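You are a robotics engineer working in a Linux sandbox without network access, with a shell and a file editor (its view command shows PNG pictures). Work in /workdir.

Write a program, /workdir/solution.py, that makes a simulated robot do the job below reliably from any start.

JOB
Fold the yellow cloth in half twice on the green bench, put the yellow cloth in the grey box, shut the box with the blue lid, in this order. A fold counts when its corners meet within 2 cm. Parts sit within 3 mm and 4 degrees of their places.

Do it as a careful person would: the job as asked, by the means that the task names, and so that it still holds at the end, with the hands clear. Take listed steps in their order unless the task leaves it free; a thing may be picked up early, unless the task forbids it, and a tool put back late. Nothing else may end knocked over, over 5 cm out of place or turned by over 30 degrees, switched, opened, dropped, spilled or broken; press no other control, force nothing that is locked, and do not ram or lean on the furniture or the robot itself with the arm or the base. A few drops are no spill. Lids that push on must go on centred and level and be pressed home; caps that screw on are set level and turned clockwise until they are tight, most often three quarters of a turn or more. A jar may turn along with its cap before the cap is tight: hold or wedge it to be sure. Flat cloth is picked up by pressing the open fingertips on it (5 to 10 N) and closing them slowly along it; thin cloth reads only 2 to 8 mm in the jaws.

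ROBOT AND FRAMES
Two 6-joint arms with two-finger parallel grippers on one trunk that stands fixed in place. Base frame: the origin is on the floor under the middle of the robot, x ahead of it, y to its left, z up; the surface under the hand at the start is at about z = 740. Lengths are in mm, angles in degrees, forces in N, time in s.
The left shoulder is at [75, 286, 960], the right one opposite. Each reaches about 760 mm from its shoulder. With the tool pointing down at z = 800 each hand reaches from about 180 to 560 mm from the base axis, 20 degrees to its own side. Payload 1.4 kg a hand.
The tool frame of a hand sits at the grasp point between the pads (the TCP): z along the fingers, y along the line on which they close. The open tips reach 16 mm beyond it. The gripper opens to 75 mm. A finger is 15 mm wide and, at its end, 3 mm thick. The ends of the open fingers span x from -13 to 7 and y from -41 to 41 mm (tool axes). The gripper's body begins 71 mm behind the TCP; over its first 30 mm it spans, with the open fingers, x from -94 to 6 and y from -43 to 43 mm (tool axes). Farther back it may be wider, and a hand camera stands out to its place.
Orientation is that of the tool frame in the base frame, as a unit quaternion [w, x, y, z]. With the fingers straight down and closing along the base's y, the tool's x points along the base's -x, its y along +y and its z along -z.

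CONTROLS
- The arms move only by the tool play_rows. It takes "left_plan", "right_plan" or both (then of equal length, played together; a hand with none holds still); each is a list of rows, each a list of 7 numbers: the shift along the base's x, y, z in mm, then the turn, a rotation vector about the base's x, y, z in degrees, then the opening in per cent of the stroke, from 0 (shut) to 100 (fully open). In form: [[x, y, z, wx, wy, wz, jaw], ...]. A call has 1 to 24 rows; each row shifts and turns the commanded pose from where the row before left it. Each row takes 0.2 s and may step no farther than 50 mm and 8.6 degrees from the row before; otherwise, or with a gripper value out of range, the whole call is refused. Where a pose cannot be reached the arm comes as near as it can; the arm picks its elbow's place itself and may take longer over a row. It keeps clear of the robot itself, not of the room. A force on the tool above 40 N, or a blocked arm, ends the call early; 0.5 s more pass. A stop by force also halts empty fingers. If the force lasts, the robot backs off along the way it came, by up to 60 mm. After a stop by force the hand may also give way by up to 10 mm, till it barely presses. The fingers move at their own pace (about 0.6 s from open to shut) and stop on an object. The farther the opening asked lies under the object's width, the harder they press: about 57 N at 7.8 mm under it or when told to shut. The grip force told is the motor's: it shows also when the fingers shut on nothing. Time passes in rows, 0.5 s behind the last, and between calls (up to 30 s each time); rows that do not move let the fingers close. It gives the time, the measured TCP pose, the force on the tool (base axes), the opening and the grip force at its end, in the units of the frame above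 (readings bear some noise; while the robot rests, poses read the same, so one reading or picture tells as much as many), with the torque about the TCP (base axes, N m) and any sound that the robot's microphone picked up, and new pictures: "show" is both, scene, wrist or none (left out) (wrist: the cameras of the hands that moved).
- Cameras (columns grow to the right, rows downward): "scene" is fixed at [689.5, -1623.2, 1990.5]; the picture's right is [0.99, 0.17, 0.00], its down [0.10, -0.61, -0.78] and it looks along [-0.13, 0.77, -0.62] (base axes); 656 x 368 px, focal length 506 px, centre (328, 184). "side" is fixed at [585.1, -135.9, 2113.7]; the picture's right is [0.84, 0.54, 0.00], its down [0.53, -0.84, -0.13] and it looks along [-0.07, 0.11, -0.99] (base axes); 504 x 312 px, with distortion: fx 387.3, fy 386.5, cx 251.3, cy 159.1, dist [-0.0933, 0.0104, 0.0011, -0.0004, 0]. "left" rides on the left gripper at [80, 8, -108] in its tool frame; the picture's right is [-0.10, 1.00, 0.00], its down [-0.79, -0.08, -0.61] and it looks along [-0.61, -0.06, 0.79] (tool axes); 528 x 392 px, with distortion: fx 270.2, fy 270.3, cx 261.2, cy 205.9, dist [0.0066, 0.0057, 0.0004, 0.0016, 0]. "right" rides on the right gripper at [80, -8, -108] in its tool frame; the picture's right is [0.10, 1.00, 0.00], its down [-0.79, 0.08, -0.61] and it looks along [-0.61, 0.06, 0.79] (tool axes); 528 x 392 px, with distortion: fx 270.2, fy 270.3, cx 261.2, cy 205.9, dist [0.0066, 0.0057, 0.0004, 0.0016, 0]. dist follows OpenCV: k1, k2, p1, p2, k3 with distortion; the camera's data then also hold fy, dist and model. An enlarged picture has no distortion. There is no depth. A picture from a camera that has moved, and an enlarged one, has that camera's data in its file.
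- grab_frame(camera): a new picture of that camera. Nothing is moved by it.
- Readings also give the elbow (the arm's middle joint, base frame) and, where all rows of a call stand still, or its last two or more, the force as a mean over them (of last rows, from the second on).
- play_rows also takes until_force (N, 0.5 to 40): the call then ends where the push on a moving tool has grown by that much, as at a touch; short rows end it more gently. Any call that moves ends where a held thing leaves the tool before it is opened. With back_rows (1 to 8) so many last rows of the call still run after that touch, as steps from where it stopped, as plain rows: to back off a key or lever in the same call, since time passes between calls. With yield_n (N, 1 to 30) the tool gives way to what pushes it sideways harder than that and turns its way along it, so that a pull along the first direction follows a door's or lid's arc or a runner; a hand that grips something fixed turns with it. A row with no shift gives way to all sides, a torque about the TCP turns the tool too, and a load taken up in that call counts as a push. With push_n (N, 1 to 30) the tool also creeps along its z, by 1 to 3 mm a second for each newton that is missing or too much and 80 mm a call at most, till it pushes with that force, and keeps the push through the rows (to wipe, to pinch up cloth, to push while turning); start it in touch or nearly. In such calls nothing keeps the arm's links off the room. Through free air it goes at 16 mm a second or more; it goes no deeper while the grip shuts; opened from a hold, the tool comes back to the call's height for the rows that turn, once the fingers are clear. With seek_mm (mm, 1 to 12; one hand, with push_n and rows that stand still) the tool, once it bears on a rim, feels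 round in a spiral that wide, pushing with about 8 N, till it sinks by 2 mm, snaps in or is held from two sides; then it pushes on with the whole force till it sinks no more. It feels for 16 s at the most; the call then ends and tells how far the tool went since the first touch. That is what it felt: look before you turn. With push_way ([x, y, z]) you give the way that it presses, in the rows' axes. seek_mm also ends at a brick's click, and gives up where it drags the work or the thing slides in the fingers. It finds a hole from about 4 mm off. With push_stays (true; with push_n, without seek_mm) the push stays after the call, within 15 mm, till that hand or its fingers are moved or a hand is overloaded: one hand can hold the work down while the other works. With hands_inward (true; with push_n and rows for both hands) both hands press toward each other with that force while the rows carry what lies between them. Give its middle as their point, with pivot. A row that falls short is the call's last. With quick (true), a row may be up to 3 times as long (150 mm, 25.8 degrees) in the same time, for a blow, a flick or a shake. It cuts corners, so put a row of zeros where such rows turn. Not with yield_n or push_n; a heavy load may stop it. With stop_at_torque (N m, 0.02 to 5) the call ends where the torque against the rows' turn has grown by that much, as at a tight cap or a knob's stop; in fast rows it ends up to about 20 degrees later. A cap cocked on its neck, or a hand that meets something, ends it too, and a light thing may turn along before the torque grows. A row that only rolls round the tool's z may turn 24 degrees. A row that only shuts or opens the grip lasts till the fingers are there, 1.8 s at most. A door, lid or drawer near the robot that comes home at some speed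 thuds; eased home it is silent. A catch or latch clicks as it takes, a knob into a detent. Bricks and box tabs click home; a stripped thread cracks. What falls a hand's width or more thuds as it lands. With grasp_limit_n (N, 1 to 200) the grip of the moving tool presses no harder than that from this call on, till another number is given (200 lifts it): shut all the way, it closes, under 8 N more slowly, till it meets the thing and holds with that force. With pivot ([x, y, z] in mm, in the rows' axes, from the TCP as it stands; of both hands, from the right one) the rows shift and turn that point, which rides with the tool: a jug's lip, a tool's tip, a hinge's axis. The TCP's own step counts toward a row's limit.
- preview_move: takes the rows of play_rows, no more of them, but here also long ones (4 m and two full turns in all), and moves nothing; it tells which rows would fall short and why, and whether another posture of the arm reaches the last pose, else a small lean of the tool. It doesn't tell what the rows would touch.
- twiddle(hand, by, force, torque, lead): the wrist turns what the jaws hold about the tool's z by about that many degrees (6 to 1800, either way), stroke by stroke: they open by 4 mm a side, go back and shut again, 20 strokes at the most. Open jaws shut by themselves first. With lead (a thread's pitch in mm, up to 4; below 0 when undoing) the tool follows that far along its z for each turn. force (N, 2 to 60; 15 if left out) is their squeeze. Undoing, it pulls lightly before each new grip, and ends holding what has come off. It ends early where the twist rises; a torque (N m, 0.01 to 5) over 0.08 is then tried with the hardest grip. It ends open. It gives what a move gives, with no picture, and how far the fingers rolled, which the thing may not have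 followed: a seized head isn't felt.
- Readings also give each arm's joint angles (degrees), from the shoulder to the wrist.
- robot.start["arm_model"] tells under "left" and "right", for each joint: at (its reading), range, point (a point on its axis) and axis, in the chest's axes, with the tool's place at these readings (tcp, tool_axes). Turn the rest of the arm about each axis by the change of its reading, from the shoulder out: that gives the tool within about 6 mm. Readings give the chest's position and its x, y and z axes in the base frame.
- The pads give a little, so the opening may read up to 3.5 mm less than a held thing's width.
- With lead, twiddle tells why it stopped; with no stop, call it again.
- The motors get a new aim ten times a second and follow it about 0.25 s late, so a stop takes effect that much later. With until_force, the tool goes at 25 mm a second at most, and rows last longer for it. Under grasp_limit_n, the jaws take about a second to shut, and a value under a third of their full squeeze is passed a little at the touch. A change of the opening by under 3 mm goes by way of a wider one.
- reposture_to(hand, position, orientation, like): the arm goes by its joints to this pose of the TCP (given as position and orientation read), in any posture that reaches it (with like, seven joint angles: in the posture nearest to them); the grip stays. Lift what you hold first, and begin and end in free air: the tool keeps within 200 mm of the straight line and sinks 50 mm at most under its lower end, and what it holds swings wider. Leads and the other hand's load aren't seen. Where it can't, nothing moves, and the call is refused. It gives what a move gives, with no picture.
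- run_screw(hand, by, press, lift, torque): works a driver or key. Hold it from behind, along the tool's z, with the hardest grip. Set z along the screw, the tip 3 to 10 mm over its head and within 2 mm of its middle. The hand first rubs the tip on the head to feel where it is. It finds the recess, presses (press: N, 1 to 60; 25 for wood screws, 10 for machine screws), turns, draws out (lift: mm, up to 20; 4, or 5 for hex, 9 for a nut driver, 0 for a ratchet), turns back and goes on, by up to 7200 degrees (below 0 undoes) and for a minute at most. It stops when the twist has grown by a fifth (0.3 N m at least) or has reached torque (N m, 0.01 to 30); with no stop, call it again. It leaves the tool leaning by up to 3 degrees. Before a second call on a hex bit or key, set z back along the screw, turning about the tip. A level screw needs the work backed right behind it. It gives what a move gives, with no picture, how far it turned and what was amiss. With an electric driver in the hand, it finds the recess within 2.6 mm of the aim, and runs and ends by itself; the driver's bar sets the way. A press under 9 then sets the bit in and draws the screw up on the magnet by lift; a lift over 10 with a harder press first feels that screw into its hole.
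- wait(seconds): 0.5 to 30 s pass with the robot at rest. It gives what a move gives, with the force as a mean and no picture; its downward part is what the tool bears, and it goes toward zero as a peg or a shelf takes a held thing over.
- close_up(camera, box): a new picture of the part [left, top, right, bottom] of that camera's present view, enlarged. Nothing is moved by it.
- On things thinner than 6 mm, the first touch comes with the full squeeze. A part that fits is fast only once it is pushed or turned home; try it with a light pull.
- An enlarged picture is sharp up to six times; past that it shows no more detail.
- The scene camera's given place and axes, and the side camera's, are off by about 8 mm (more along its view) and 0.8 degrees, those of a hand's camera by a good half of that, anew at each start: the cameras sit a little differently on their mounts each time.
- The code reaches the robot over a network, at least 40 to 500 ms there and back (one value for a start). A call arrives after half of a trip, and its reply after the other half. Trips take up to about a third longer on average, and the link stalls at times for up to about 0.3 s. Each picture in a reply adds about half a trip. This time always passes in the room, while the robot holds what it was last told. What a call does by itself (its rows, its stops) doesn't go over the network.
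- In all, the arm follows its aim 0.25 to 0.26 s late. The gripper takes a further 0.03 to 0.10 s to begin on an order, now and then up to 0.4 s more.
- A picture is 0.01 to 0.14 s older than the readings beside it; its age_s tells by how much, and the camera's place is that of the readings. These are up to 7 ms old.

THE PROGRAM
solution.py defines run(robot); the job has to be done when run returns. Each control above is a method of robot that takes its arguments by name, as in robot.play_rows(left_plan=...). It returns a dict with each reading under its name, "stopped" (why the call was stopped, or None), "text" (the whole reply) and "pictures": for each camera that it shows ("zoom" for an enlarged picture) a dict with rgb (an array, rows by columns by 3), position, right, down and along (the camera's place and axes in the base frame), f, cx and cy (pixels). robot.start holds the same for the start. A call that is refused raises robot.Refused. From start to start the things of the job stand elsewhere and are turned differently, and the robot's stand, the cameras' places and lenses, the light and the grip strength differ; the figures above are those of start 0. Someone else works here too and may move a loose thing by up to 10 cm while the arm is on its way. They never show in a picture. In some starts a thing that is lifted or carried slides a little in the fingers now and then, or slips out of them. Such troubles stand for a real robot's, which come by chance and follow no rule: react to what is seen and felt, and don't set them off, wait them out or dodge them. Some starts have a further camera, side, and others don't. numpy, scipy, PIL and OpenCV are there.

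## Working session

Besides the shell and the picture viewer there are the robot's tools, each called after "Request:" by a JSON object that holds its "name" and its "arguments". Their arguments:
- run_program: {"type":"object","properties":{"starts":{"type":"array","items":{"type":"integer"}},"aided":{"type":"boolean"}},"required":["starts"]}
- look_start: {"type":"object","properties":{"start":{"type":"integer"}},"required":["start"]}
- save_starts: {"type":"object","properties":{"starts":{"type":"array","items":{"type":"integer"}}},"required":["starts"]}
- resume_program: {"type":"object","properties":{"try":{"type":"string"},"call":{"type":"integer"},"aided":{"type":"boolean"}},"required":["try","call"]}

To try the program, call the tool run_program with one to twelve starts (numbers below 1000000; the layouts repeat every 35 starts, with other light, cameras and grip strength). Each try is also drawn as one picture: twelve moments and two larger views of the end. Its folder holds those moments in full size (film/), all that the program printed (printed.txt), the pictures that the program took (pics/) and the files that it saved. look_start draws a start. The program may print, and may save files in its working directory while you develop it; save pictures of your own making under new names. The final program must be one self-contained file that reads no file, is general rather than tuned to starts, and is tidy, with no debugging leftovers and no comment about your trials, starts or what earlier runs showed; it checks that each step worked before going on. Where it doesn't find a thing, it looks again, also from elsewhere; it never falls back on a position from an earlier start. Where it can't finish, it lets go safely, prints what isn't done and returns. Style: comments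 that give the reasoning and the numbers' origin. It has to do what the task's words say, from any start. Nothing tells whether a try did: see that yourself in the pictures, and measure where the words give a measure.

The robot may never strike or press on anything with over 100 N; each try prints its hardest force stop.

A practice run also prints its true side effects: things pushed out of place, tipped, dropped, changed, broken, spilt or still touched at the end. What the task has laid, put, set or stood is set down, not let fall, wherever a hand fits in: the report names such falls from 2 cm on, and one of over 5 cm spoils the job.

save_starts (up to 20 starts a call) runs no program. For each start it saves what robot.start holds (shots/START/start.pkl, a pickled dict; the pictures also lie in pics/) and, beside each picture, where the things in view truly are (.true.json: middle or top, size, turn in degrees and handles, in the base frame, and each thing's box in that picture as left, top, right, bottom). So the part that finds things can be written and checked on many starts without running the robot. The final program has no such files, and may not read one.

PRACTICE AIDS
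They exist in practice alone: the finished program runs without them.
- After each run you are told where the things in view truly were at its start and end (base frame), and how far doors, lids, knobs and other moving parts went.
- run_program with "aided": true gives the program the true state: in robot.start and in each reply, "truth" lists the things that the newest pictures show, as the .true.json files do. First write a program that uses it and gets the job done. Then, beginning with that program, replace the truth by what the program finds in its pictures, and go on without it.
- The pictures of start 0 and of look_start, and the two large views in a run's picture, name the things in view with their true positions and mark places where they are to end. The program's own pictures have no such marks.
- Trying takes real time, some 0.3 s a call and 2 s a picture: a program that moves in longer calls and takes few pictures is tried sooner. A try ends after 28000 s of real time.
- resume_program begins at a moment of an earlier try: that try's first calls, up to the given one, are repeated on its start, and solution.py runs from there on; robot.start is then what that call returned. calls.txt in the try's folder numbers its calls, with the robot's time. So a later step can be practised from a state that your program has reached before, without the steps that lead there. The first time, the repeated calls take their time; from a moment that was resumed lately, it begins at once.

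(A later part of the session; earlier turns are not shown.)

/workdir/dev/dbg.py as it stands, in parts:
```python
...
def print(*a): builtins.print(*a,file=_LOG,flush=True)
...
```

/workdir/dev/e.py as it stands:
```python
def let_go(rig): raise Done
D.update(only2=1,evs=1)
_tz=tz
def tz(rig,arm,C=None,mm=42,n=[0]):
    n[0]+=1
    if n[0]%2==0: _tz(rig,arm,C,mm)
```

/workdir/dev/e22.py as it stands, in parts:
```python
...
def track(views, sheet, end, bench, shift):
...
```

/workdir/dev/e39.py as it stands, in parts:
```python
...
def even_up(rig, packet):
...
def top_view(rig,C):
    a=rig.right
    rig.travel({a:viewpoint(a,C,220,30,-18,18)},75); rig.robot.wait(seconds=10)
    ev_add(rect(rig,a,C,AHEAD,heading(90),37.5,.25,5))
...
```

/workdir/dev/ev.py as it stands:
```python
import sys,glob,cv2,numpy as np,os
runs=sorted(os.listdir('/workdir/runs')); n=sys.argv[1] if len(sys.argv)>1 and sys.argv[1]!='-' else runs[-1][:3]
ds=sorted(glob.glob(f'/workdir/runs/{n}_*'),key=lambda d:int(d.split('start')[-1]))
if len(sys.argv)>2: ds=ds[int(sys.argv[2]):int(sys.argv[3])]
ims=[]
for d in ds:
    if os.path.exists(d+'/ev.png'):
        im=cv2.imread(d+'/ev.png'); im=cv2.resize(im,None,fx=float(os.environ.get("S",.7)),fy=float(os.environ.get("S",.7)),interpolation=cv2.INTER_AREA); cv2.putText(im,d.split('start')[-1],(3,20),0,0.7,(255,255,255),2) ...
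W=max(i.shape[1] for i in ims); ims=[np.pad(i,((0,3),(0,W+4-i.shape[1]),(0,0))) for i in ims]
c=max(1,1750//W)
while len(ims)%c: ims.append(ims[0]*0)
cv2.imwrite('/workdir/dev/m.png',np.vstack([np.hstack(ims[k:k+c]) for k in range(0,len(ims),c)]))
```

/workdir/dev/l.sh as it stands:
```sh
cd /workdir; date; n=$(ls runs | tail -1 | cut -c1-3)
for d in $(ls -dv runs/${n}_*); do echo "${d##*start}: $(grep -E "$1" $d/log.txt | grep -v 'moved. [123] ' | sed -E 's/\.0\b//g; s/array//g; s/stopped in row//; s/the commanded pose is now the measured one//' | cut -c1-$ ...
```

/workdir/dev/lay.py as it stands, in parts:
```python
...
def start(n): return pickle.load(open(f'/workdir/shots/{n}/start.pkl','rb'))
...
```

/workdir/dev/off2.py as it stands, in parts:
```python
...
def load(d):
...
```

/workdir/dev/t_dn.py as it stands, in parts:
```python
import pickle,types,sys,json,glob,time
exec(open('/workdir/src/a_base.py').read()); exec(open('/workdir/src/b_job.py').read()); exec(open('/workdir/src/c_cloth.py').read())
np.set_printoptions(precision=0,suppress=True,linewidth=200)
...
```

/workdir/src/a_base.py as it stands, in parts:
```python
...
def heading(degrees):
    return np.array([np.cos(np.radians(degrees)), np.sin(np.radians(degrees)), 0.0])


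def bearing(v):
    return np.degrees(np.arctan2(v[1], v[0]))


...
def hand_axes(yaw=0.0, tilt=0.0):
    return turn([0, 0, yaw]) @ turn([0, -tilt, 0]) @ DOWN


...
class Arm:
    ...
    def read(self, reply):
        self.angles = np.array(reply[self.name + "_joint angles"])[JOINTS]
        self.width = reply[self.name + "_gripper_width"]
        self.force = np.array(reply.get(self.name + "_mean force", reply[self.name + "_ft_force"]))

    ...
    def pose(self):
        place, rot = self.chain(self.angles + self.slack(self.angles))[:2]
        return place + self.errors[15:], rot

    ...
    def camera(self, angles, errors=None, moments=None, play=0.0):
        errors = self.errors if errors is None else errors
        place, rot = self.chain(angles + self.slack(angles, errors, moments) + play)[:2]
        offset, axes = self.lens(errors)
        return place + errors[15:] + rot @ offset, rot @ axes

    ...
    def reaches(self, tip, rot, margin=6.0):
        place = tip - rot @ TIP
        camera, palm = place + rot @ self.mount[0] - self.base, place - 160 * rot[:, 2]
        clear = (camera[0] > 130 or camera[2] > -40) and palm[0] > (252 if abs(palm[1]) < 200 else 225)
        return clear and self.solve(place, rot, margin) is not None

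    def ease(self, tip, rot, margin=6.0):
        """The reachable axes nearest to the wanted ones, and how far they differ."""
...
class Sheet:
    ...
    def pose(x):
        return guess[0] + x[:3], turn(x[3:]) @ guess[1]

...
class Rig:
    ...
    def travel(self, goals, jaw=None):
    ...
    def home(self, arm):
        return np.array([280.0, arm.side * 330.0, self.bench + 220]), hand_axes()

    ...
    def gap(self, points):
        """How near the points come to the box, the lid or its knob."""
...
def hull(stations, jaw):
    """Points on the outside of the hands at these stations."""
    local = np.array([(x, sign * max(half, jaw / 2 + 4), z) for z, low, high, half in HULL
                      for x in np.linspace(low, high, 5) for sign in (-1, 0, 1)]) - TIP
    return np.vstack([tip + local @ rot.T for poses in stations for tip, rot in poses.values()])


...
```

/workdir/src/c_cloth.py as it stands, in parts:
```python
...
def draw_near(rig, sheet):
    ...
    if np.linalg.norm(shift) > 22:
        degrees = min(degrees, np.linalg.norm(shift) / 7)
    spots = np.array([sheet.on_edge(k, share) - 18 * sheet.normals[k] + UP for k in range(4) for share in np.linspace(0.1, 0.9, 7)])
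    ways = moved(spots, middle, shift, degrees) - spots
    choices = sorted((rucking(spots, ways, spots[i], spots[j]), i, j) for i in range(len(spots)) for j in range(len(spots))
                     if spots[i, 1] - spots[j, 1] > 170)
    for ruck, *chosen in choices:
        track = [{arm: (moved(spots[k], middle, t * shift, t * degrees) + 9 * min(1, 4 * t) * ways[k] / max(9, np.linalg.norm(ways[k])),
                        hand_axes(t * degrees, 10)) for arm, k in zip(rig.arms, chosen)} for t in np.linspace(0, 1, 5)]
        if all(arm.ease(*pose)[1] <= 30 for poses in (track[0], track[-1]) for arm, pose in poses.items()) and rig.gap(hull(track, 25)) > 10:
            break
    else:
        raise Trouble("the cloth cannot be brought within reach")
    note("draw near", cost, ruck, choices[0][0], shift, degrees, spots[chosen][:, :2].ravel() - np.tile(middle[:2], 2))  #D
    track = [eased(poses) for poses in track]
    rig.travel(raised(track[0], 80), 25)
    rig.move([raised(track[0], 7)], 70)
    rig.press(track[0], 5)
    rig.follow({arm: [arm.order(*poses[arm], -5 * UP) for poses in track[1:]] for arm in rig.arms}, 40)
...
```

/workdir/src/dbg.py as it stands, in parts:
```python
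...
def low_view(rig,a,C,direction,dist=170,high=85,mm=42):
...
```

View /workdir/dev/m.png

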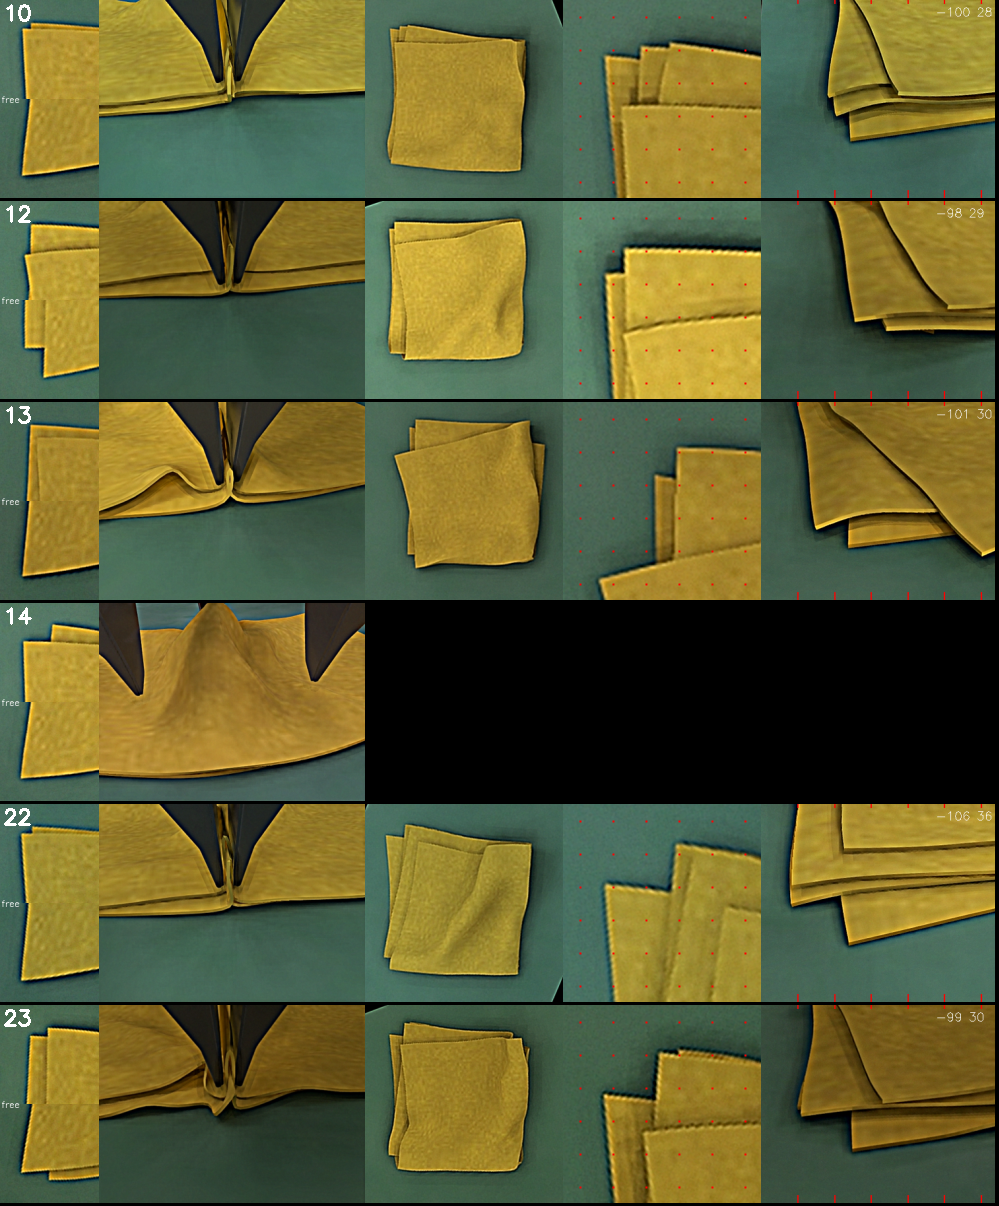

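```bash
cd /workdir && cat dev/e39.py; python3 - <<'E'
import pickle,types
exec(open('/workdir/src/a_base.py').read())
st=pickle.load(open('/workdir/shots/0/start.pkl','rb')); a=Arm('left',st); print(a.base,a.mount[0],a.shoulder)
E
```

```text
def let_go(rig): raise Done
D.update(diag=0,along=0,low=0,axis=25,extra=0,bias=1,roll=1,least=18,drag=70,gforce=6)
def tz(*a,**k): pass
def ev_corner(rig,s):
    C=max(s.corners,key=lambda p:p@[1,1,0])-[10,10,0]
    rig.travel({b:rig.home(b) for b in rig.arms})
    im=over_tile(rig,C,AHEAD,heading(90),30,.2)
    for k in range(25,300,50):
        for j in range(25,300,50): im[k:k+3,j:j+3]=(255,0,0)
    ev_add(im)
def side_look(rig,C,way,mm=45):
    a=rig.left
    for yaw,tilt,d,h in [(way-90-k,t,d,h) for k in (35,25,15,0) for t in (40,30,20) for d,h in((95,30),(115,30),(115,50))]:
        g={a:(C*[1,1,0]+UP*(rig.bench+h)-d*heading(yaw),hand_axes(yaw,tilt))}
        if a.reaches(*g[a],4) and rig.allows([raised(g,40),g]): break
    else: note('no side view'); return
    note('side',yaw-way,tilt,d,h)
    rig.travel(raised(g,40),75); rig.move([g],80); rig.hold([a],[75]); cz(rig,a,C,mm); _E[-1]=_E[-1][::-1,::-1]; rig.move([raised(g,60)],80); rig.travel({a:rig.home(a)})

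D.update(w0=46,shove=22,tforce=4,side=3,troll=4,tway=12,ta=10,chord=69,axis=45)
def corner_outline(rig,corner,way,back):
    arm=rig.right
    above = {arm: (corner - back + 35 * UP, hand_axes(way, 8))}
    rig.move([raised(above, 25)], 100, STROKE) if np.linalg.norm(arm.tip()-corner)<100 else rig.travel({**raised(above, 35), rig.left: rig.home(rig.left)}, STROKE)
    rig.move([eased(above)], 70)
    rig.settle(eased(above), 2)
    view=rig.look(arm)
    seen = view.on_level(view.cloth_border(1), corner[2] + 3)
    return seen[np.linalg.norm(seen-corner, axis=1) < 80]-3*UP
def even_up(rig, packet):
    arm = rig.right
    k = int(np.argmax((packet.corners - packet.middle) @ heading(45)))
    way = bearing(packet.normals[k] + packet.normals[k - 1]) - 45 + P['tway']
    left=heading(way+90)
    seen=corner_outline(rig,packet.corners[k],way,25*heading(way)+15*left)
    reach=seen@heading(way+55); top=seen[reach>np.percentile(reach,99)].mean(0)
    w0=P['w0']; pin=top-P['ta']*heading(way)-(w0-3)*left+1.5*UP
    rot=arm.ease(pin+w0/2*left,turn(-P['troll']*heading(way))@hand_axes(way,8))[0]
    at=lambda jaw:{arm:(pin+jaw/2*left,rot)}
    rig.move([shifted(at(w0),20*UP),shifted(at(w0),9*UP)],60,w0); rig.settle(shifted(at(w0),9*UP))
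    rig.press(at(w0),P['tforce'])
    jaws=list(np.linspace(w0,w0-3-P['shove'],8)[1:]); jaws+=jaws[-1:]*2
    rig.play({arm:[arm.order(*at(j)[arm],-P['tforce']*UP-P['side']*left) for j in jaws]},jaws)
    got=lambda:(top-arm.tip())@left-arm.width/2
    note('tent',top-packet.corners[k],'pushed',got(),'w',arm.width,'z',arm.tip()[2]-rig.bench)
    P['ez']=1; ez(rig,arm)
    arm.trim=np.zeros(6); here={arm:(arm.tip(),rot)}
    rig.move([shifted(here,6*UP),raised(here,40)],40)
    return top-P['shove']*left, way-P['tway']+45
def find_grip(rig, corner, way):
    way+=P['axis']-45
    seen=corner_outline(rig,corner,way,25*heading(way))-corner
    along,cross=seen@heading(way),seen@heading(way+90)
    tip=np.percentile(along,99.5)
    depth=max([d for d in range(5,50) if np.ptp(cross[along>tip-d-3])<P['chord']],default=5)
    band=cross[along>tip-depth-3]
    note('corner',way,tip,depth,band.min(),band.max())
    return corner+(tip-depth)*heading(way)+(band.min()+band.max())/2*heading(way+90), way
def gather(rig, grip, way):
    arm = rig.right
    grips = eased({arm: (grip, hand_axes(way, 8))})
    rig.move([shifted(grips, 35 * UP), shifted(grips, 9 * UP)], 60, STROKE)
    rig.settle(shifted(grips, 9 * UP))
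    rig.press(grips, P['gforce'])
    rig.hold([arm],list(np.linspace(STROKE, 0, 20)[1:]) + [0, 0])
    note('gather',arm.width)
    arm.trim = np.zeros(6)
    rig.move([grips], 60)
    return grips
def top_view(rig,C):
    a=rig.right
    rig.travel({a:viewpoint(a,C,220,30,-18,18)},75); rig.robot.wait(seconds=10)
    ev_add(rect(rig,a,C,AHEAD,heading(90),37.5,.25,5))
def stow(rig):
    a=rig.right; packet=inspect(rig); C,way=even_up(rig,packet)
    top_view(rig,C-10*heading(45)); rig.travel({a:rig.home(a)}); low_view(rig,rig.left,C,-110,150,75,32)
    grip,way=find_grip(rig,C,way)
    grips=gather(rig,grip,way)
    rig.move([eased(shifted(grips,60*UP-18*heading(45)))],60); side_look(rig,grip+45*UP,45); note('gather lifted',a.width)
    grips=eased(shifted(grips,4*UP+10*heading(45))); rig.move([shifted(grips,12*UP-8*heading(45)),grips],50)
    rig.hold([a], [8, 14, 20, 26, 26]); rig.move([raised(grips, 40), raised(grips, 80)], 60)
    C=grips[a][0]*[1,1,0]+UP*rig.bench+22*heading(way)
    top_view(rig,C-5*heading(45)); rig.travel({a:rig.home(a)})
    low_view(rig,rig.left,C,-110,150,75,32)
    raise Done
[ 60.2 299.9 919.1] [  79.77161241    6.85193662 -108.50693458] [2.00212335e+01 1.45062805e-02 4.09000000e+01]
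```

```bash
cd /workdir && python3 - <<'E'
s=open('src/a_base.py').read()
s=s.replace("clear = (camera[0] > 130 or camera[2] > -40) and","clear = (camera[0] > 138 or camera[2] > 50) and")
open('src/a_base.py','w').write(s)
s=open('src/c_cloth.py').read()
s=s.replace("""        if all(arm.ease(*pose)[1] <= 30 for poses in (track[0], track[-1]) for arm, pose in poses.items()) and rig.gap(hull(track, 25)) > 10:
""","""        if (all(arm.ease(*pose)[1] <= 30 and pose[0][0] > (300 if arm.side > 0 else 285) for poses in (track[0], track[-1]) for arm, pose in poses.items())
                and rig.gap(hull(track, 25)) > 10):
""")
s=s.replace("hand_axes(t * degrees, 10))","hand_axes(t * degrees, 5))")
open('src/c_cloth.py','w').write(s)
e=open('dev/e39.py').read()
e=e[:e.index('def even_up')]+e[e.index('def find_grip'):]
e=e.replace("C,way=even_up(rig,packet)\n    top_view(rig,C-10*heading(45)); rig.travel({a:rig.home(a)}); low_view(rig,rig.left,C,-110,150,75,32)\n","k = int(np.argmax((packet.corners - packet.middle) @ heading(45))); C=packet.corners[k]; way=bearing(packet.normals[k] + packet.normals[k - 1])\n")
e=e.replace("def let_go(rig): raise Done\n","")
e=e.replace("rig.robot.wait(seconds=10)","rig.robot.wait(seconds=3)")
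open('dev/e.py','w').write(e)
E
python3 dev/t_dn.py | cut -c1-170 | sed -E 's/([0-9]\.[0-9])[0-9]+/\1/g'; bash dev/x.sh dev/e.py "{'all':dict(i=9)}"
```

```text
(0, [379.0, -26.0], 0, None, ((2.4), (182.3), (182.3), ([33., 16.,  0.]), (5.2), ([ 113.,  132.,  128., -121.])), 2
(1, [479.0, -72.0], -3, None, ((14.8), (480.4), (448.1), ([-47.,  32.,   0.]), (8.1), ([ -83.,  134., -144., -115.])), 2
(2, [447.0, -26.0], -9, None, ((1.0), (682.3), (682.3), ([-15.,  -3.,   0.]), (26.8), ([ 132.,  113., -148., -113.]))
(3, [392.0, 21.0], -3, None, ((1.3), (728.9), (717.7), ([20., -1.,  0.]), (20.8), ([ 134.,  115.,  -95., -132.])), 2.8)
(4, [375.0, 2.0], -12, None, ((2.4), (104.3), (104.3), ([37., -0.,  0.]), (5.3), ([ 138.,  105.,  100., -145.])), 3.0)
(5, [485.0, -31.0], -4, None, ((20.8), (810.6), (660.6), ([ 7., 42.,  0.]), (6.0), ([-80., 136., 125., -89.])), 3.5)
(6, [558.0, -131.0], -1, None, ((83.6), (805.6), (805.6), ([-86., 101.,   0.]), (13.9), ([  -6.,  129., -137.,  -79.])),
(7, [515.0, -38.0], 0, None, ((47.5), (363.5), (363.5), ([-33.,  18.,   0.]), (5.3), ([-129.,  132., -139., -121.])), 
(8, [514.0, -42.0], -8, None, ((21.7), (706.0), (706.0), ([-32.,  63.,   0.]), (10.0), ([-122.,  139.,  126.,  -58.])),
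(9, [396.0, -46.0], -1, None, ((2.6), (679.0), (679.0), ([16., 36.,  0.]), (5.6), ([-85., 132., 132., -44.])), 3.1)
(10, [380.0, -56.0], -4, None, ((2.1), (110.2), (110.2), ([32.,  7.,  0.]), (4.6), ([ 123.,  123.,  119., -130.])),
(11, [448.0, -67.0], 6, None, ((2.4), (668.1), (668.1), ([-26.,  26.,   0.]), (5.2), ([  19.,  132., -129.,  -54.])),
(12, [458.0, -19.0], -9, None, ((1.2), (678.7), (678.7), ([-16.,  10.,   0.]), (27.4), ([ 133.,  112., -157.,  -97.]))
(13, [426.0, -17.0], -2, None, ((1.1), (723.4), (723.4), ([16.,  7.,  0.]), (19.8), ([ 132.,  117., -133., -131.])), 
(14, [416.0, -40.0], -11, None, ((0.2), (759.9), (658.2), ([-4.,  2.,  0.]), (29.3), ([ 137.,  107., -114., -117.])),
(15, [434.0, -15.0], 0, None, ((0.6), (748.6), (748.6), ([8., 5., 0.]), (18.0), ([ 128.,  121., -129., -135.])), 2.3)
(16, [424.0, -136.0], -7, None, ((5.8), (775.3), (630.9), ([-12.,  87.,   0.]), (12.5), ([-71., 140., 127., -57.])), 3.
(17, [499.0, -89.0], 0, None, ((126.7), (1015.1), (735.6), ([  3., 139.,   0.]), (13.0), ([ 128.,  121., -136.,  -81.])), 2.8)
(18, [547.0, -85.0], -1, None, ((130.2), (327.9), (220.5), ([-95.,  35.,   0.]), (13.9), ([ -87.,  132., -141., -119.]
(19, [464.0, -10.0], 0, None, ((9.8), (835.2), (737.7), ([18., 70.,  0.]), (10.3), ([ 113.,  132., -134.,  -40.])), 3.
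(20, [449.0, 33.0], -3, None, ((0.2), (734.3), (734.3), ([ 3., -3.,  0.]), (20.8), ([ 134.,  115., -136., -129.])), 2
(21, [493.0, -42.0], -5, None, ((3.9), (664.1), (664.1), ([-41.,  43.,   0.]), (8.4), ([ -77.,  137., -149., -109.])), 3.1
(22, [412.0, -37.0], 14, ([27.,  4.]), ((0.3), (576.8), (560.3), ([ 0., -5.,  0.]), (3.7), ([  94.,  149.,  -92., -1
(23, [369.0, -37.0], 8, None, ((2.8), (202.0), (202.0), ([43., -4.,  0.]), (6.1), ([ 109.,  139.,  132., -117.])), 3.
(24, [454.0, -19.0], -1, None, ((1.0), (755.0), (755.0), ([-12.,   9.,   0.]), (19.3), ([ 116.,  129., -142., -118.])
(25, [417.0, -14.0], -2, None, ((1.6), (96.3), (96.3), ([25.,  4.,  0.]), (3.6), ([ 117.,  128.,  124., -125.])), 
(26, [469.0, -140.0], -2, None, ((129.6), (637.9), (637.9), ([-17.,  90.,   0.]), (13.1), ([-124.,  136.,  131.,  -45.]
(27, [583.0, 47.0], 5, None, ((122.8), (99.4), (99.4), ([-81.,   2.,   0.]), (7.5), ([-141.,  119., -116., -147.])), 
(28, [524.0, 39.0], 0, None, ((119.1), (302.8), (302.8), ([-22.,  11.,   0.]), (3.5), ([-129.,  132., -139., -121.])),
(29, [447.0, -70.0], 5, None, ((2.5), (667.0), (667.0), ([-25.,  29.,   0.]), (5.4), ([  61.,  136., -130.,  -52.])), 
(30, [489.0, -28.0], 0, None, ((3.0), (564.3), (564.3), ([-37.,  28.,   0.]), (6.6), ([ -89.,  130., -139., -121.])),
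(31, [427.0, -10.0], 6, None, ((5.7), (704.5), (639.5), ([  5., -11.,   0.]), (7.1), ([ 128.,   54., -115., -148.])), 
(32, [478.0, -69.0], 15, None, ((9.4), (606.1), (606.1), ([-36.,  37.,   0.]), (2.9), ([  75.,  157., -129.,  -35.])), 2
(33, [400.0, 29.0], -5, None, ((2.8), (102.2), (102.2), ([42.,  2.,  0.]), (6.0), ([ 138.,  110.,  117., -132.])), 
(34, [455.0, -25.0], -7, None, ((86.6), (721.7), (689.0), ([17., -4.,  0.]), (24.9), ([-112.,  147.,  112., -136.])), 3
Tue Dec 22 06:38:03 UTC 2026
```

Request:
{"name": "run_program", "arguments": {"starts": [0,2,3,8,10,11,12,15,20,22,23,32], "aided": true}}

```text
start 0: the program ran to its end; ended at 259 s after 126 calls; force stops 0; side effects: none; picture: runs/095_start0/film.png
truly, at the start (base frame, mm): yellow cloth middle [379.0, -26.0, 741.0]; green bench top [549.0, 0.0, 740.0], turned -90.0 degrees; box top [400.0, -320.0, 744.0], turned -90.0 degrees; blue lid middle [392.0, 344.0, 758.0], turned -119.0 degrees; grey box middle [400.0, -320.0, 762.0], turned -90.0 degrees
truly, at the end (base frame, mm): yellow cloth middle [456.0, 11.0, 748.0]; green bench top [549.0, 0.0, 740.0], turned -90.0 degrees; box top [400.0, -320.0, 744.0], turned -90.0 degrees; blue lid middle [392.0, 344.0, 758.0], turned -119.0 degrees; grey box middle [400.0, -320.0, 762.0], turned -90.0 degrees

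start 2: the program ran to its end; ended at 208 s after 119 calls; force stops 0; side effects: none; picture: runs/095_start2/film.png
truly, at the start (base frame, mm): yellow cloth middle [447.0, -26.0, 741.0]; green bench top [549.0, -50.0, 740.0], turned -90.0 degrees; box top [400.0, -370.0, 744.0], turned -90.0 degrees; blue lid middle [412.0, 326.0, 758.0], turned -103.0 degrees; grey box middle [400.0, -370.0, 762.0], turned -90.0 degrees
truly, at the end (base frame, mm): yellow cloth middle [448.0, -28.0, 750.0]; green bench top [549.0, -50.0, 740.0], turned -90.0 degrees; box top [400.0, -370.0, 744.0], turned -90.0 degrees; blue lid middle [412.0, 326.0, 758.0], turned -103.0 degrees; grey box middle [400.0, -370.0, 762.0], turned -90.0 degrees

start 3: the program ran to its end; ended at 240 s after 129 calls; force stops 0; side effects: none; picture: runs/095_start3/film.png
truly, at the start (base frame, mm): yellow cloth middle [392.0, 21.0, 741.0]; green bench top [549.0, 0.0, 740.0], turned -90.0 degrees; box top [400.0, -320.0, 744.0], turned -90.0 degrees; blue lid middle [432.0, 356.0, 758.0], turned 54.0 degrees; grey box middle [400.0, -320.0, 762.0], turned -90.0 degrees
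truly, at the end (base frame, mm): yellow cloth middle [452.0, 24.0, 744.0]; green bench top [549.0, 0.0, 740.0], turned -90.0 degrees; box top [400.0, -320.0, 744.0], turned -90.0 degrees; blue lid middle [432.0, 356.0, 758.0], turned 54.0 degrees; grey box middle [400.0, -320.0, 762.0], turned -90.0 degrees

start 8: the program ran to its end; ended at 231 s after 131 calls; force stops 2, the hardest at 40 N; side effects: none; picture: runs/095_start8/film.png
truly, at the start (base frame, mm): yellow cloth middle [514.0, -42.0, 741.0]; green bench top [649.0, -50.0, 740.0], turned -90.0 degrees; box top [500.0, -370.0, 744.0], turned -90.0 degrees; blue lid middle [570.0, 317.0, 758.0], turned 94.0 degrees; grey box middle [500.0, -370.0, 762.0], turned -90.0 degrees
truly, at the end (base frame, mm): yellow cloth middle [473.0, -24.0, 747.0]; green bench top [649.0, -50.0, 740.0], turned -90.0 degrees; box top [500.0, -370.0, 744.0], turned -90.0 degrees; blue lid middle [570.0, 317.0, 758.0], turned 94.0 degrees; grey box middle [500.0, -370.0, 762.0], turned -90.0 degrees

start 10: the program ran to its end; ended at 265 s after 152 calls; force stops 0; side effects: none; picture: runs/095_start10/film.png
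truly, at the start (base frame, mm): yellow cloth middle [380.0, -56.0, 741.0]; green bench top [549.0, -50.0, 740.0], turned -90.0 degrees; box top [400.0, -370.0, 744.0], turned -90.0 degrees; blue lid middle [454.0, 301.0, 758.0], turned 178.0 degrees; grey box middle [400.0, -370.0, 762.0], turned -90.0 degrees
truly, at the end (base frame, mm): yellow cloth middle [466.0, 1.0, 745.0]; green bench top [549.0, -50.0, 740.0], turned -90.0 degrees; box top [400.0, -370.0, 744.0], turned -90.0 degrees; blue lid middle [454.0, 301.0, 758.0], turned 178.0 degrees; grey box middle [400.0, -370.0, 762.0], turned -90.0 degrees
fold: the fingers did not get both layers
fold: the cloth lies crumpled
fold: the cloth lies crumpled
fold: the cloth lies crumpled
fold: the cloth lies crumpled
fold: the cloth lies crumpled
fold: the cloth lies crumpled
fold: the cloth lies crumpled
fold: the cloth lies crumpled
Not done: fold the cloth in half twice; put the cloth in the box; shut the box

start 11: the program ran to its end; ended at 267 s after 130 calls; force stops 0; side effects: none; picture: runs/095_start11/film.png
truly, at the start (base frame, mm): yellow cloth middle [448.0, -67.0, 741.0]; green bench top [549.0, -100.0, 740.0], turned -90.0 degrees; box top [400.0, -420.0, 744.0], turned -90.0 degrees; blue lid middle [377.0, 327.0, 758.0], turned 161.0 degrees; grey box middle [400.0, -420.0, 762.0], turned -90.0 degrees
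truly, at the end (base frame, mm): yellow cloth middle [461.0, -28.0, 747.0]; green bench top [549.0, -100.0, 740.0], turned -90.0 degrees; box top [400.0, -420.0, 744.0], turned -90.0 degrees; blue lid middle [377.0, 327.0, 758.0], turned 161.0 degrees; grey box middle [400.0, -420.0, 762.0], turned -90.0 degrees

start 12: the program ran to its end; ended at 211 s after 121 calls; force stops 0; side effects: none; picture: runs/095_start12/film.png
truly, at the start (base frame, mm): yellow cloth middle [458.0, -19.0, 741.0]; green bench top [599.0, 0.0, 740.0], turned -90.0 degrees; box top [450.0, -320.0, 744.0], turned -90.0 degrees; blue lid middle [472.0, 371.0, 758.0], turned 111.0 degrees; grey box middle [450.0, -320.0, 762.0], turned -90.0 degrees
truly, at the end (base frame, mm): yellow cloth middle [461.0, 23.0, 746.0]; green bench top [599.0, 0.0, 740.0], turned -90.0 degrees; box top [450.0, -320.0, 744.0], turned -90.0 degrees; blue lid middle [472.0, 371.0, 758.0], turned 111.0 degrees; grey box middle [450.0, -320.0, 762.0], turned -90.0 degrees

start 15: the program ran to its end; ended at 247 s after 123 calls; force stops 0; side effects: none; picture: runs/095_start15/film.png
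truly, at the start (base frame, mm): yellow cloth middle [434.0, -15.0, 741.0]; green bench top [599.0, 0.0, 740.0], turned -90.0 degrees; box top [450.0, -320.0, 744.0], turned -90.0 degrees; blue lid middle [448.0, 346.0, 758.0], turned -45.0 degrees; grey box middle [450.0, -320.0, 762.0], turned -90.0 degrees
truly, at the end (base frame, mm): yellow cloth middle [461.0, 22.0, 747.0]; green bench top [599.0, 0.0, 740.0], turned -90.0 degrees; box top [450.0, -320.0, 744.0], turned -90.0 degrees; blue lid middle [448.0, 346.0, 758.0], turned -45.0 degrees; grey box middle [450.0, -320.0, 762.0], turned -90.0 degrees

start 20: the program ran to its end; ended at 226 s after 121 calls; force stops 0; side effects: none; picture: runs/095_start20/film.png
truly, at the start (base frame, mm): yellow cloth middle [449.0, 33.0, 741.0]; green bench top [549.0, 0.0, 740.0], turned -90.0 degrees; box top [400.0, -320.0, 744.0], turned -90.0 degrees; blue lid middle [538.0, 372.0, 758.0], turned 163.0 degrees; grey box middle [400.0, -320.0, 762.0], turned -90.0 degrees
truly, at the end (base frame, mm): yellow cloth middle [456.0, 24.0, 746.0]; green bench top [549.0, 0.0, 740.0], turned -90.0 degrees; box top [400.0, -320.0, 744.0], turned -90.0 degrees; blue lid middle [538.0, 372.0, 758.0], turned 163.0 degrees; grey box middle [400.0, -320.0, 762.0], turned -90.0 degrees

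start 22: the program ran to its end; ended at 207 s after 114 calls; force stops 0; side effects: none; picture: runs/095_start22/film.png
truly, at the start (base frame, mm): yellow cloth middle [412.0, -37.0, 741.0]; green bench top [549.0, -50.0, 740.0], turned -90.0 degrees; box top [400.0, -370.0, 744.0], turned -90.0 degrees; blue lid middle [371.0, 266.0, 758.0], turned 139.0 degrees; grey box middle [400.0, -370.0, 762.0], turned -90.0 degrees
truly, at the end (base frame, mm): yellow cloth middle [457.0, -19.0, 747.0]; green bench top [549.0, -50.0, 740.0], turned -90.0 degrees; box top [400.0, -370.0, 744.0], turned -90.0 degrees; blue lid middle [371.0, 266.0, 758.0], turned 139.0 degrees; grey box middle [400.0, -370.0, 762.0], turned -90.0 degrees

start 23: the program ran to its end; ended at 262 s after 130 calls; force stops 0; side effects: none; picture: runs/095_start23/film.png
truly, at the start (base frame, mm): yellow cloth middle [369.0, -37.0, 741.0]; green bench top [549.0, -50.0, 740.0], turned -90.0 degrees; box top [400.0, -370.0, 744.0], turned -90.0 degrees; blue lid middle [507.0, 324.0, 758.0], turned 144.0 degrees; grey box middle [400.0, -370.0, 762.0], turned -90.0 degrees
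truly, at the end (base frame, mm): yellow cloth middle [459.0, -23.0, 746.0]; green bench top [549.0, -50.0, 740.0], turned -90.0 degrees; box top [400.0, -370.0, 744.0], turned -90.0 degrees; blue lid middle [507.0, 324.0, 758.0], turned 144.0 degrees; grey box middle [400.0, -370.0, 762.0], turned -90.0 degrees

start 32: the program ran to its end; ended at 220 s after 122 calls; force stops 0; side effects: none; picture: runs/095_start32/film.png
truly, at the start (base frame, mm): yellow cloth middle [478.0, -69.0, 741.0]; green bench top [599.0, -100.0, 740.0], turned -90.0 degrees; box top [450.0, -420.0, 744.0], turned -90.0 degrees; blue lid middle [513.0, 307.0, 758.0], turned -54.0 degrees; grey box middle [450.0, -420.0, 762.0], turned -90.0 degrees
truly, at the end (base frame, mm): yellow cloth middle [468.0, -28.0, 746.0]; green bench top [599.0, -100.0, 740.0], turned -90.0 degrees; box top [450.0, -420.0, 744.0], turned -90.0 degrees; blue lid middle [513.0, 307.0, 758.0], turned -54.0 degrees; grey box middle [450.0, -420.0, 762.0], turned -90.0 degrees
```

```bash
cd /workdir && W=90 bash dev/l.sh 'TROUBLE|^extents|^tilts|STOPPED|^stalled|gather|moved.*grey' | cut -c1-600; S=.56 python3 dev/ev.py - 0 12
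```

```text
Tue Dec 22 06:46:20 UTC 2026
0: tilts [418.2  -6.8 740.1] 9.81 [24.  4.]|extents [130, 113] 3.9 3.2|gather 4.1|gather lifted 4.1|
2: tilts [443.9 -33.3 741.7] 17.55 [27. 20.]|extents [128, 111] 6.2 3.6|STOPPED 155.4 [' 11 (right hand): the held thing left the tool; '] [34.8]|gather 4.3|gather lifted 4.3|
3: tilts [415.6  18.9 741.4] 16.87 [18.  8.]|extents [116, 114] 4.4 3.4|gather 3.9|gather lifted 3.9|
8: tilts [494.8   2.8 741.8] 16.39 [33. 20.]|STOPPED 73.5 [' 2 (left hand): the force on the tool passed its limit at 40 N (the reading|STOPPED 74.9 [' 2 (left hand): the force on the tool passed its limit at 40 N (the reading|extents [114, 114] 3.5 4.7|gather 2.2|gather lifted 2.2|
10: tilts [412.9 -52.  740.7] 15.62 [27.  4.]|stalled [42.5]|stalled [42.5]|extents [140, 126] 42.5 2.5|TROUBLE fold the fingers did not get both layers|TROUBLE fold the cloth lies crumpled|TROUBLE fold the cloth lies crumpled|TROUBLE fold the cloth lies crumpled|TROUBLE fold the cloth lies crumpled|TROUBLE fold the cloth lies crumpled|TROUBLE fold the cloth lies crumpled|TROUBLE fold the cloth lies crumpled|TROUBLE fold the cloth lies crumpled|
11: tilts [419.6 -62.6 740.8] 16.6 [33.  8.]|extents [121, 114] 3.4 3.1|gather 3.2|gather lifted 3.2|
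12: tilts [444.3 -24.6 741.6] 17.71 [30. 20.]|extents [115, 110] 4.1 3.1|gather 4.5|gather lifted 4.4|
15: tilts [434.7 -13.1 741.2] 16.66 [24. 16.]|extents [125, 109] 3.7 3.2|STOPPED 190.2 [' 15 (right hand): the held thing left the tool; '] [19]|gather 4.4|gather lifted 4.4|
20: tilts [444.4  35.6 741.4] 17.39 [21. 20.]|extents [131, 121] 4.9 2.9|STOPPED 180.7 [' 7 (right hand): the held thing left the tool; '] [49.1]|gather 3.3|gather lifted 3.3|
22: tilts [415.7 -37.  740.9] 15.52 [24.  4.]|STOPPED 96.7 [' 12 (right hand): the held thing left the tool; '] [5.3]|extents [128, 128] 6.7 3.3|gather 1.5|gather lifted 1.5|STOPPED 201.8 ["left hand short: row 13 (row 13: the arm can't take that pose from this po|
23: tilts [413.6 -39.8 741. ] 16.21 [21.  4.]|extents [116, 114] 6.9 3.6|STOPPED 215 [' 13 (right hand): the held thing left the tool; '] [26.4]|STOPPED 216.7 [' 3 (right hand): the held thing left the tool; '] [14.3]|gather 3.6|gather lifted 3.6|
32: tilts [449.2  -3.6 741.4] 18.05 [30. 20.]|extents [130, 122] 3.2 3.3|gather 3.4|gather lifted 3.3|
```

View /workdir/dev/m.png

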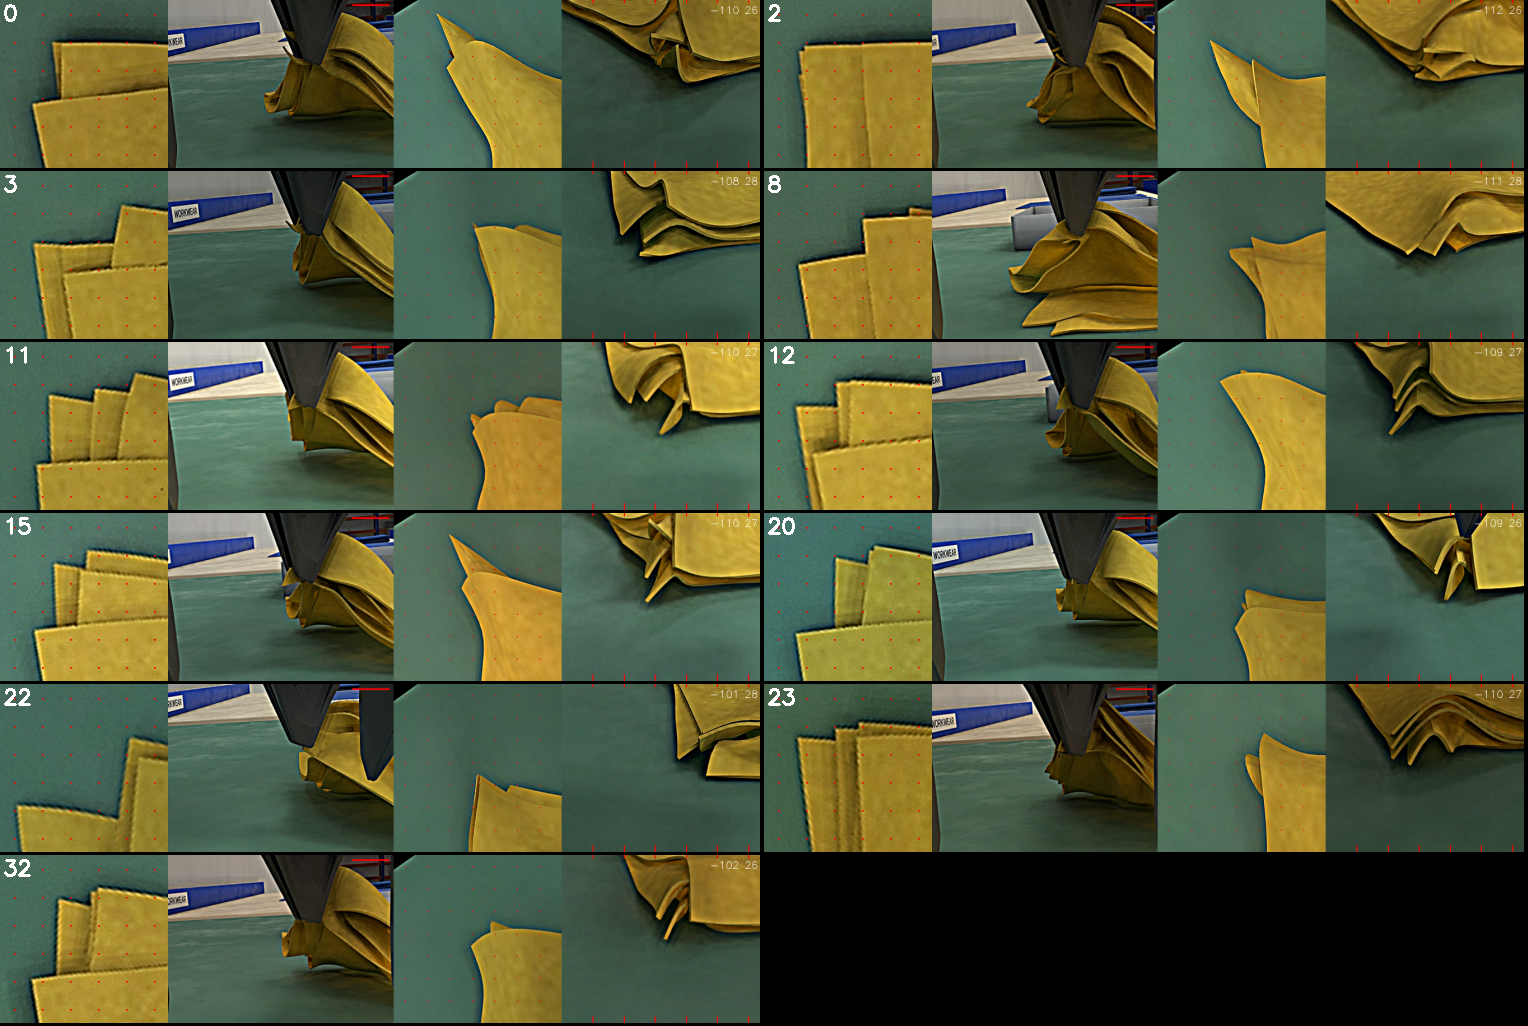

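```bash
cd /workdir && ls runs | cut -c1-3 | uniq -c | awk '{printf "%s:%s ",$2,$1}'; echo; ls -lt --time-style=+%d_%H:%M dev/*.py | awk '{printf "%s %s; ",$6,$7}'; echo; for n in 001 002 003 004 005 006 007 008 009 010 012 014 016 018 020 022 024 026; do d=$(ls -d runs/${n}_* | head -1); echo "$d $(stat -c %y $d | cut -c9-16) $(ls $d | tr '\n' ' ' | cut -c1-150)"; done
```

```text
003:1 004:2 005:1 006:1 007:1 008:1 009:1 010:1 011:1 012:2 013:1 014:1 015:1 016:1 017:4 018:1 019:1 020:1 021:8 022:8 023:6 024:6 025:8 026:6 027:8 028:6 029:1 030:1 031:6 032:6 033:6 034:1 035:1 036:1 037:1 038:1 039:1 040:1 041:6 042:6 043:6 044:6 045:1 046:1 047:6 048:1 049:6 050:6 051:6 052:8 053:8 054:6 055:7 056:7 057:12 058:8 059:12 060:10 061:10 062:10 063:10 064:10 065:12 066:10 067:10 068:6 069:10 070:10 071:1 072:6 073:12 074:12 075:12 076:12 077:12 078:12 079:12 080:12 081:12 082:12 083:7 084:12 085:12 086:12 087:12 088:12 089:12 090:12 091:12 092:4 093:12 094:12 095:12 
22_06:38 dev/_p.py; 22_06:37 dev/e.py; 22_06:24 dev/t_dn.py; 22_06:22 dev/im.py; 22_06:10 dev/t_far2.py; 22_06:09 dev/e40.py; 22_06:00 dev/t_far.py; 22_05:46 dev/e39.py; 22_05:34 dev/e38.py; 22_05:22 dev/e37.py; 22_05:20 dev/t_shape.py; 22_05:08 dev/e36.py; 22_04:59 dev/e35.py; 22_03:59 dev/t_bow.py; 22_03:38 dev/sm2.py; 22_03:37 dev/t_in.py; 22_03:36 dev/off2.py; 22_03:35 dev/e34.py; 22_03:27 dev/e33.py; 22_03:06 dev/e32.py; 22_02:55 dev/e31.py; 22_02:41 dev/e30.py; 22_02:33 dev/wrap.py; 22_02:32 dev/ev.py; 22_01:12 dev/sm.py; 22_01:12 dev/f4.py; 22_00:46 dev/f1.py; 22_00:45 dev/om3.py; 22_00:41 dev/om2.py; 22_00:40 dev/reg.py; 22_00:39 dev/om.py; 21_23:52 dev/f3.py; 21_22:05 dev/q1.py; 21_21:55 dev/f2.py; 21_21:34 dev/t2.py; 21_21:10 dev/off.py; 21_21:10 dev/a_base_old.py; 21_21:10 dev/b_job_old.py; 21_21:07 dev/t1.py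; 21_21:00 dev/_ck.py; 21_21:00 dev/e27.py; 21_20:59 dev/boxes.py; 21_20:41 dev/e25.py; 21_20:34 dev/mont.py; 21_20:31 dev/r25.py; 21_20:11 dev/e24.py; 21_19:58 dev/e23.py; 21_19:53 dev/e22.py; 21_19:51 dev/r22.py; 21_19:47 dev/t_x.py; 21_19:47 dev/e21.py; 21_19:41 dev/e20.py; 21_19:37 dev/t_spat.py; 21_19:33 dev/e19.py; 21_19:19 dev/e18.py; 21_19:12 dev/e17.py; 21_19:04 dev/t_away.py; 21_18:57 dev/e16.py; 21_18:50 dev/e15.py; 21_18:44 dev/t_flip.py; 21_18:39 dev/e14.py; 21_18:29 dev/e13.py; 21_18:17 dev/e12.py; 21_17:59 dev/e11.py; 21_17:53 dev/e10.py; 21_17:43 dev/t_plan.py; 21_17:34 dev/t_sq.py; 21_17:34 dev/core.py; 21_17:31 dev/e8.py; 21_17:31 dev/dbg.py; 21_17:31 dev/fold.py; 21_17:30 dev/t_reach.py; 21_17:23 dev/e9.py; 21_17:16 dev/e7.py; 21_17:14 dev/t_k.py; 21_17:09 dev/lay.py; 21_17:06 dev/e6.py; 21_17:00 dev/e5.py; 21_16:56 dev/f1a.py; 21_16:56 dev/e4.py; 21_16:56 dev/ex.py; 21_16:50 dev/e3.py; 21_16:47 dev/e2.py; 21_16:43 dev/t_cal.py; 21_16:40 dev/tips.py; 21_16:35 dev/e1.py; 21_16:35 dev/lib0.py; 21_16:33 dev/an_cal.py; 21_16:29 dev/e_cal.py; 21_16:27 dev/kin.py; 21_16:24 dev/cams.py; 21_16:24 dev/list.py; 
  __pycache__ dev pics runs shots solution.py src start0 
  __pycache__ dev pics runs shots solution.py src start0 
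runs/003_start0 21 16:26 calls.txt film film.png pics printed.txt solution.py 
runs/004_start1 21 16:31 calls.txt film film.png pics printed.txt recs.pkl solution.py 
runs/005_start1 21 16:37 calls.txt film film.png log.txt pics printed.txt solution.py z01_low_right.png z02_low_left.png z03_press_right.png z04_press_left.png z05_press.png z
runs/006_start1 21 16:49 calls.txt film film.png log.txt pics printed.txt rig.pkl solution.py z01_press_l.png z02_press_r.png z03_shut_l.png z04_shut_r.png z05_f1lift.png z06_
runs/007_start1 21 16:51 calls.txt film film.png log.txt pics printed.txt solution.py 
runs/008_start1 21 16:54 calls.txt film film.png log.txt pics printed.txt rig.pkl solution.py z01_press_l.png z02_press_r.png z03_shut_l.png z04_shut_r.png z05_f1lift.png z06_
runs/009_start1 21 16:58 cal.ck calls.txt f1.ck film film.png log.txt pics printed.txt solution.py z01_pinchshut_l.png z02_pinchshut_r.png z03_lift.png z04_lift_l.png z05_lift
runs/010_start1 21 17:04 calls.txt film film.png log.txt pics printed.txt solution.py z01_w70f10_l.png z02_w70f10.png z03_w30f18_l.png z04_w30f18.png z05_w50f3_r.png z06_w50f3
runs/012_start1 21 17:18 cal.ck calls.txt f1.ck film film.png log.txt pics printed.txt solution.py z01_free.png z02_f1hover_l.png z03_f1hover_r.png z04_f1lift_l.png z05_f1lift
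runs/014_start1 21 17:26 calls.txt film film.png in.ck log.txt pics printed.txt solution.py z01_hover_r.png z02_hover_l.png z03_shut_r.png z04_shut_l.png z05_l50_l.png z06_lif
runs/016_start1 21 17:32 calls.txt f2.ck film film.png log.txt pics printed.txt solution.py z01_f2hover_l.png z02_f2hover_r.png z03_f2shut_l.png z04_f2shut_r.png z05_f2lift_l.
runs/018_start7 21 17:56 calls.txt film film.png log.txt pics printed.txt solution.py z01_edge.png z02_edge.png z03_press_l.png z04_press_r.png z05_w35_l.png z06_w35_r.png z07
runs/020_start1 21 18:00 calls.txt film film.png log.txt pics printed.txt solution.py 
runs/022_start1 21 18:08 calls.txt film film.png log.txt pics printed.txt s1_43.ck solution.py z01_shut.png z02_shut.png z03_lift_l.png z04_lift_r.png z05_inspect_l.png z06_in
runs/024_start1 21 18:22 calls.txt film film.png in_104.ck log.txt pics printed.txt s1_51.ck s2_78.ck solution.py z01_shut.png z02_shut.png z03_lift_l.png z04_lift_r.png z05_i
runs/026_start1 21 18:42 calls.txt film film.png log.txt pics printed.txt s1_42.ck solution.py z01_shut.png z02_shut.png z03_lift_l.png z04_lift_r.png z05_inspect_l.png z06_inls: cannot access 'runs/001_*': No such file or directory
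stat: missing operand
Try 'stat --help' for more information.
ls: cannot access 'runs/002_*': No such file or directory
stat: missing operand
Try 'stat --help' for more information.
```

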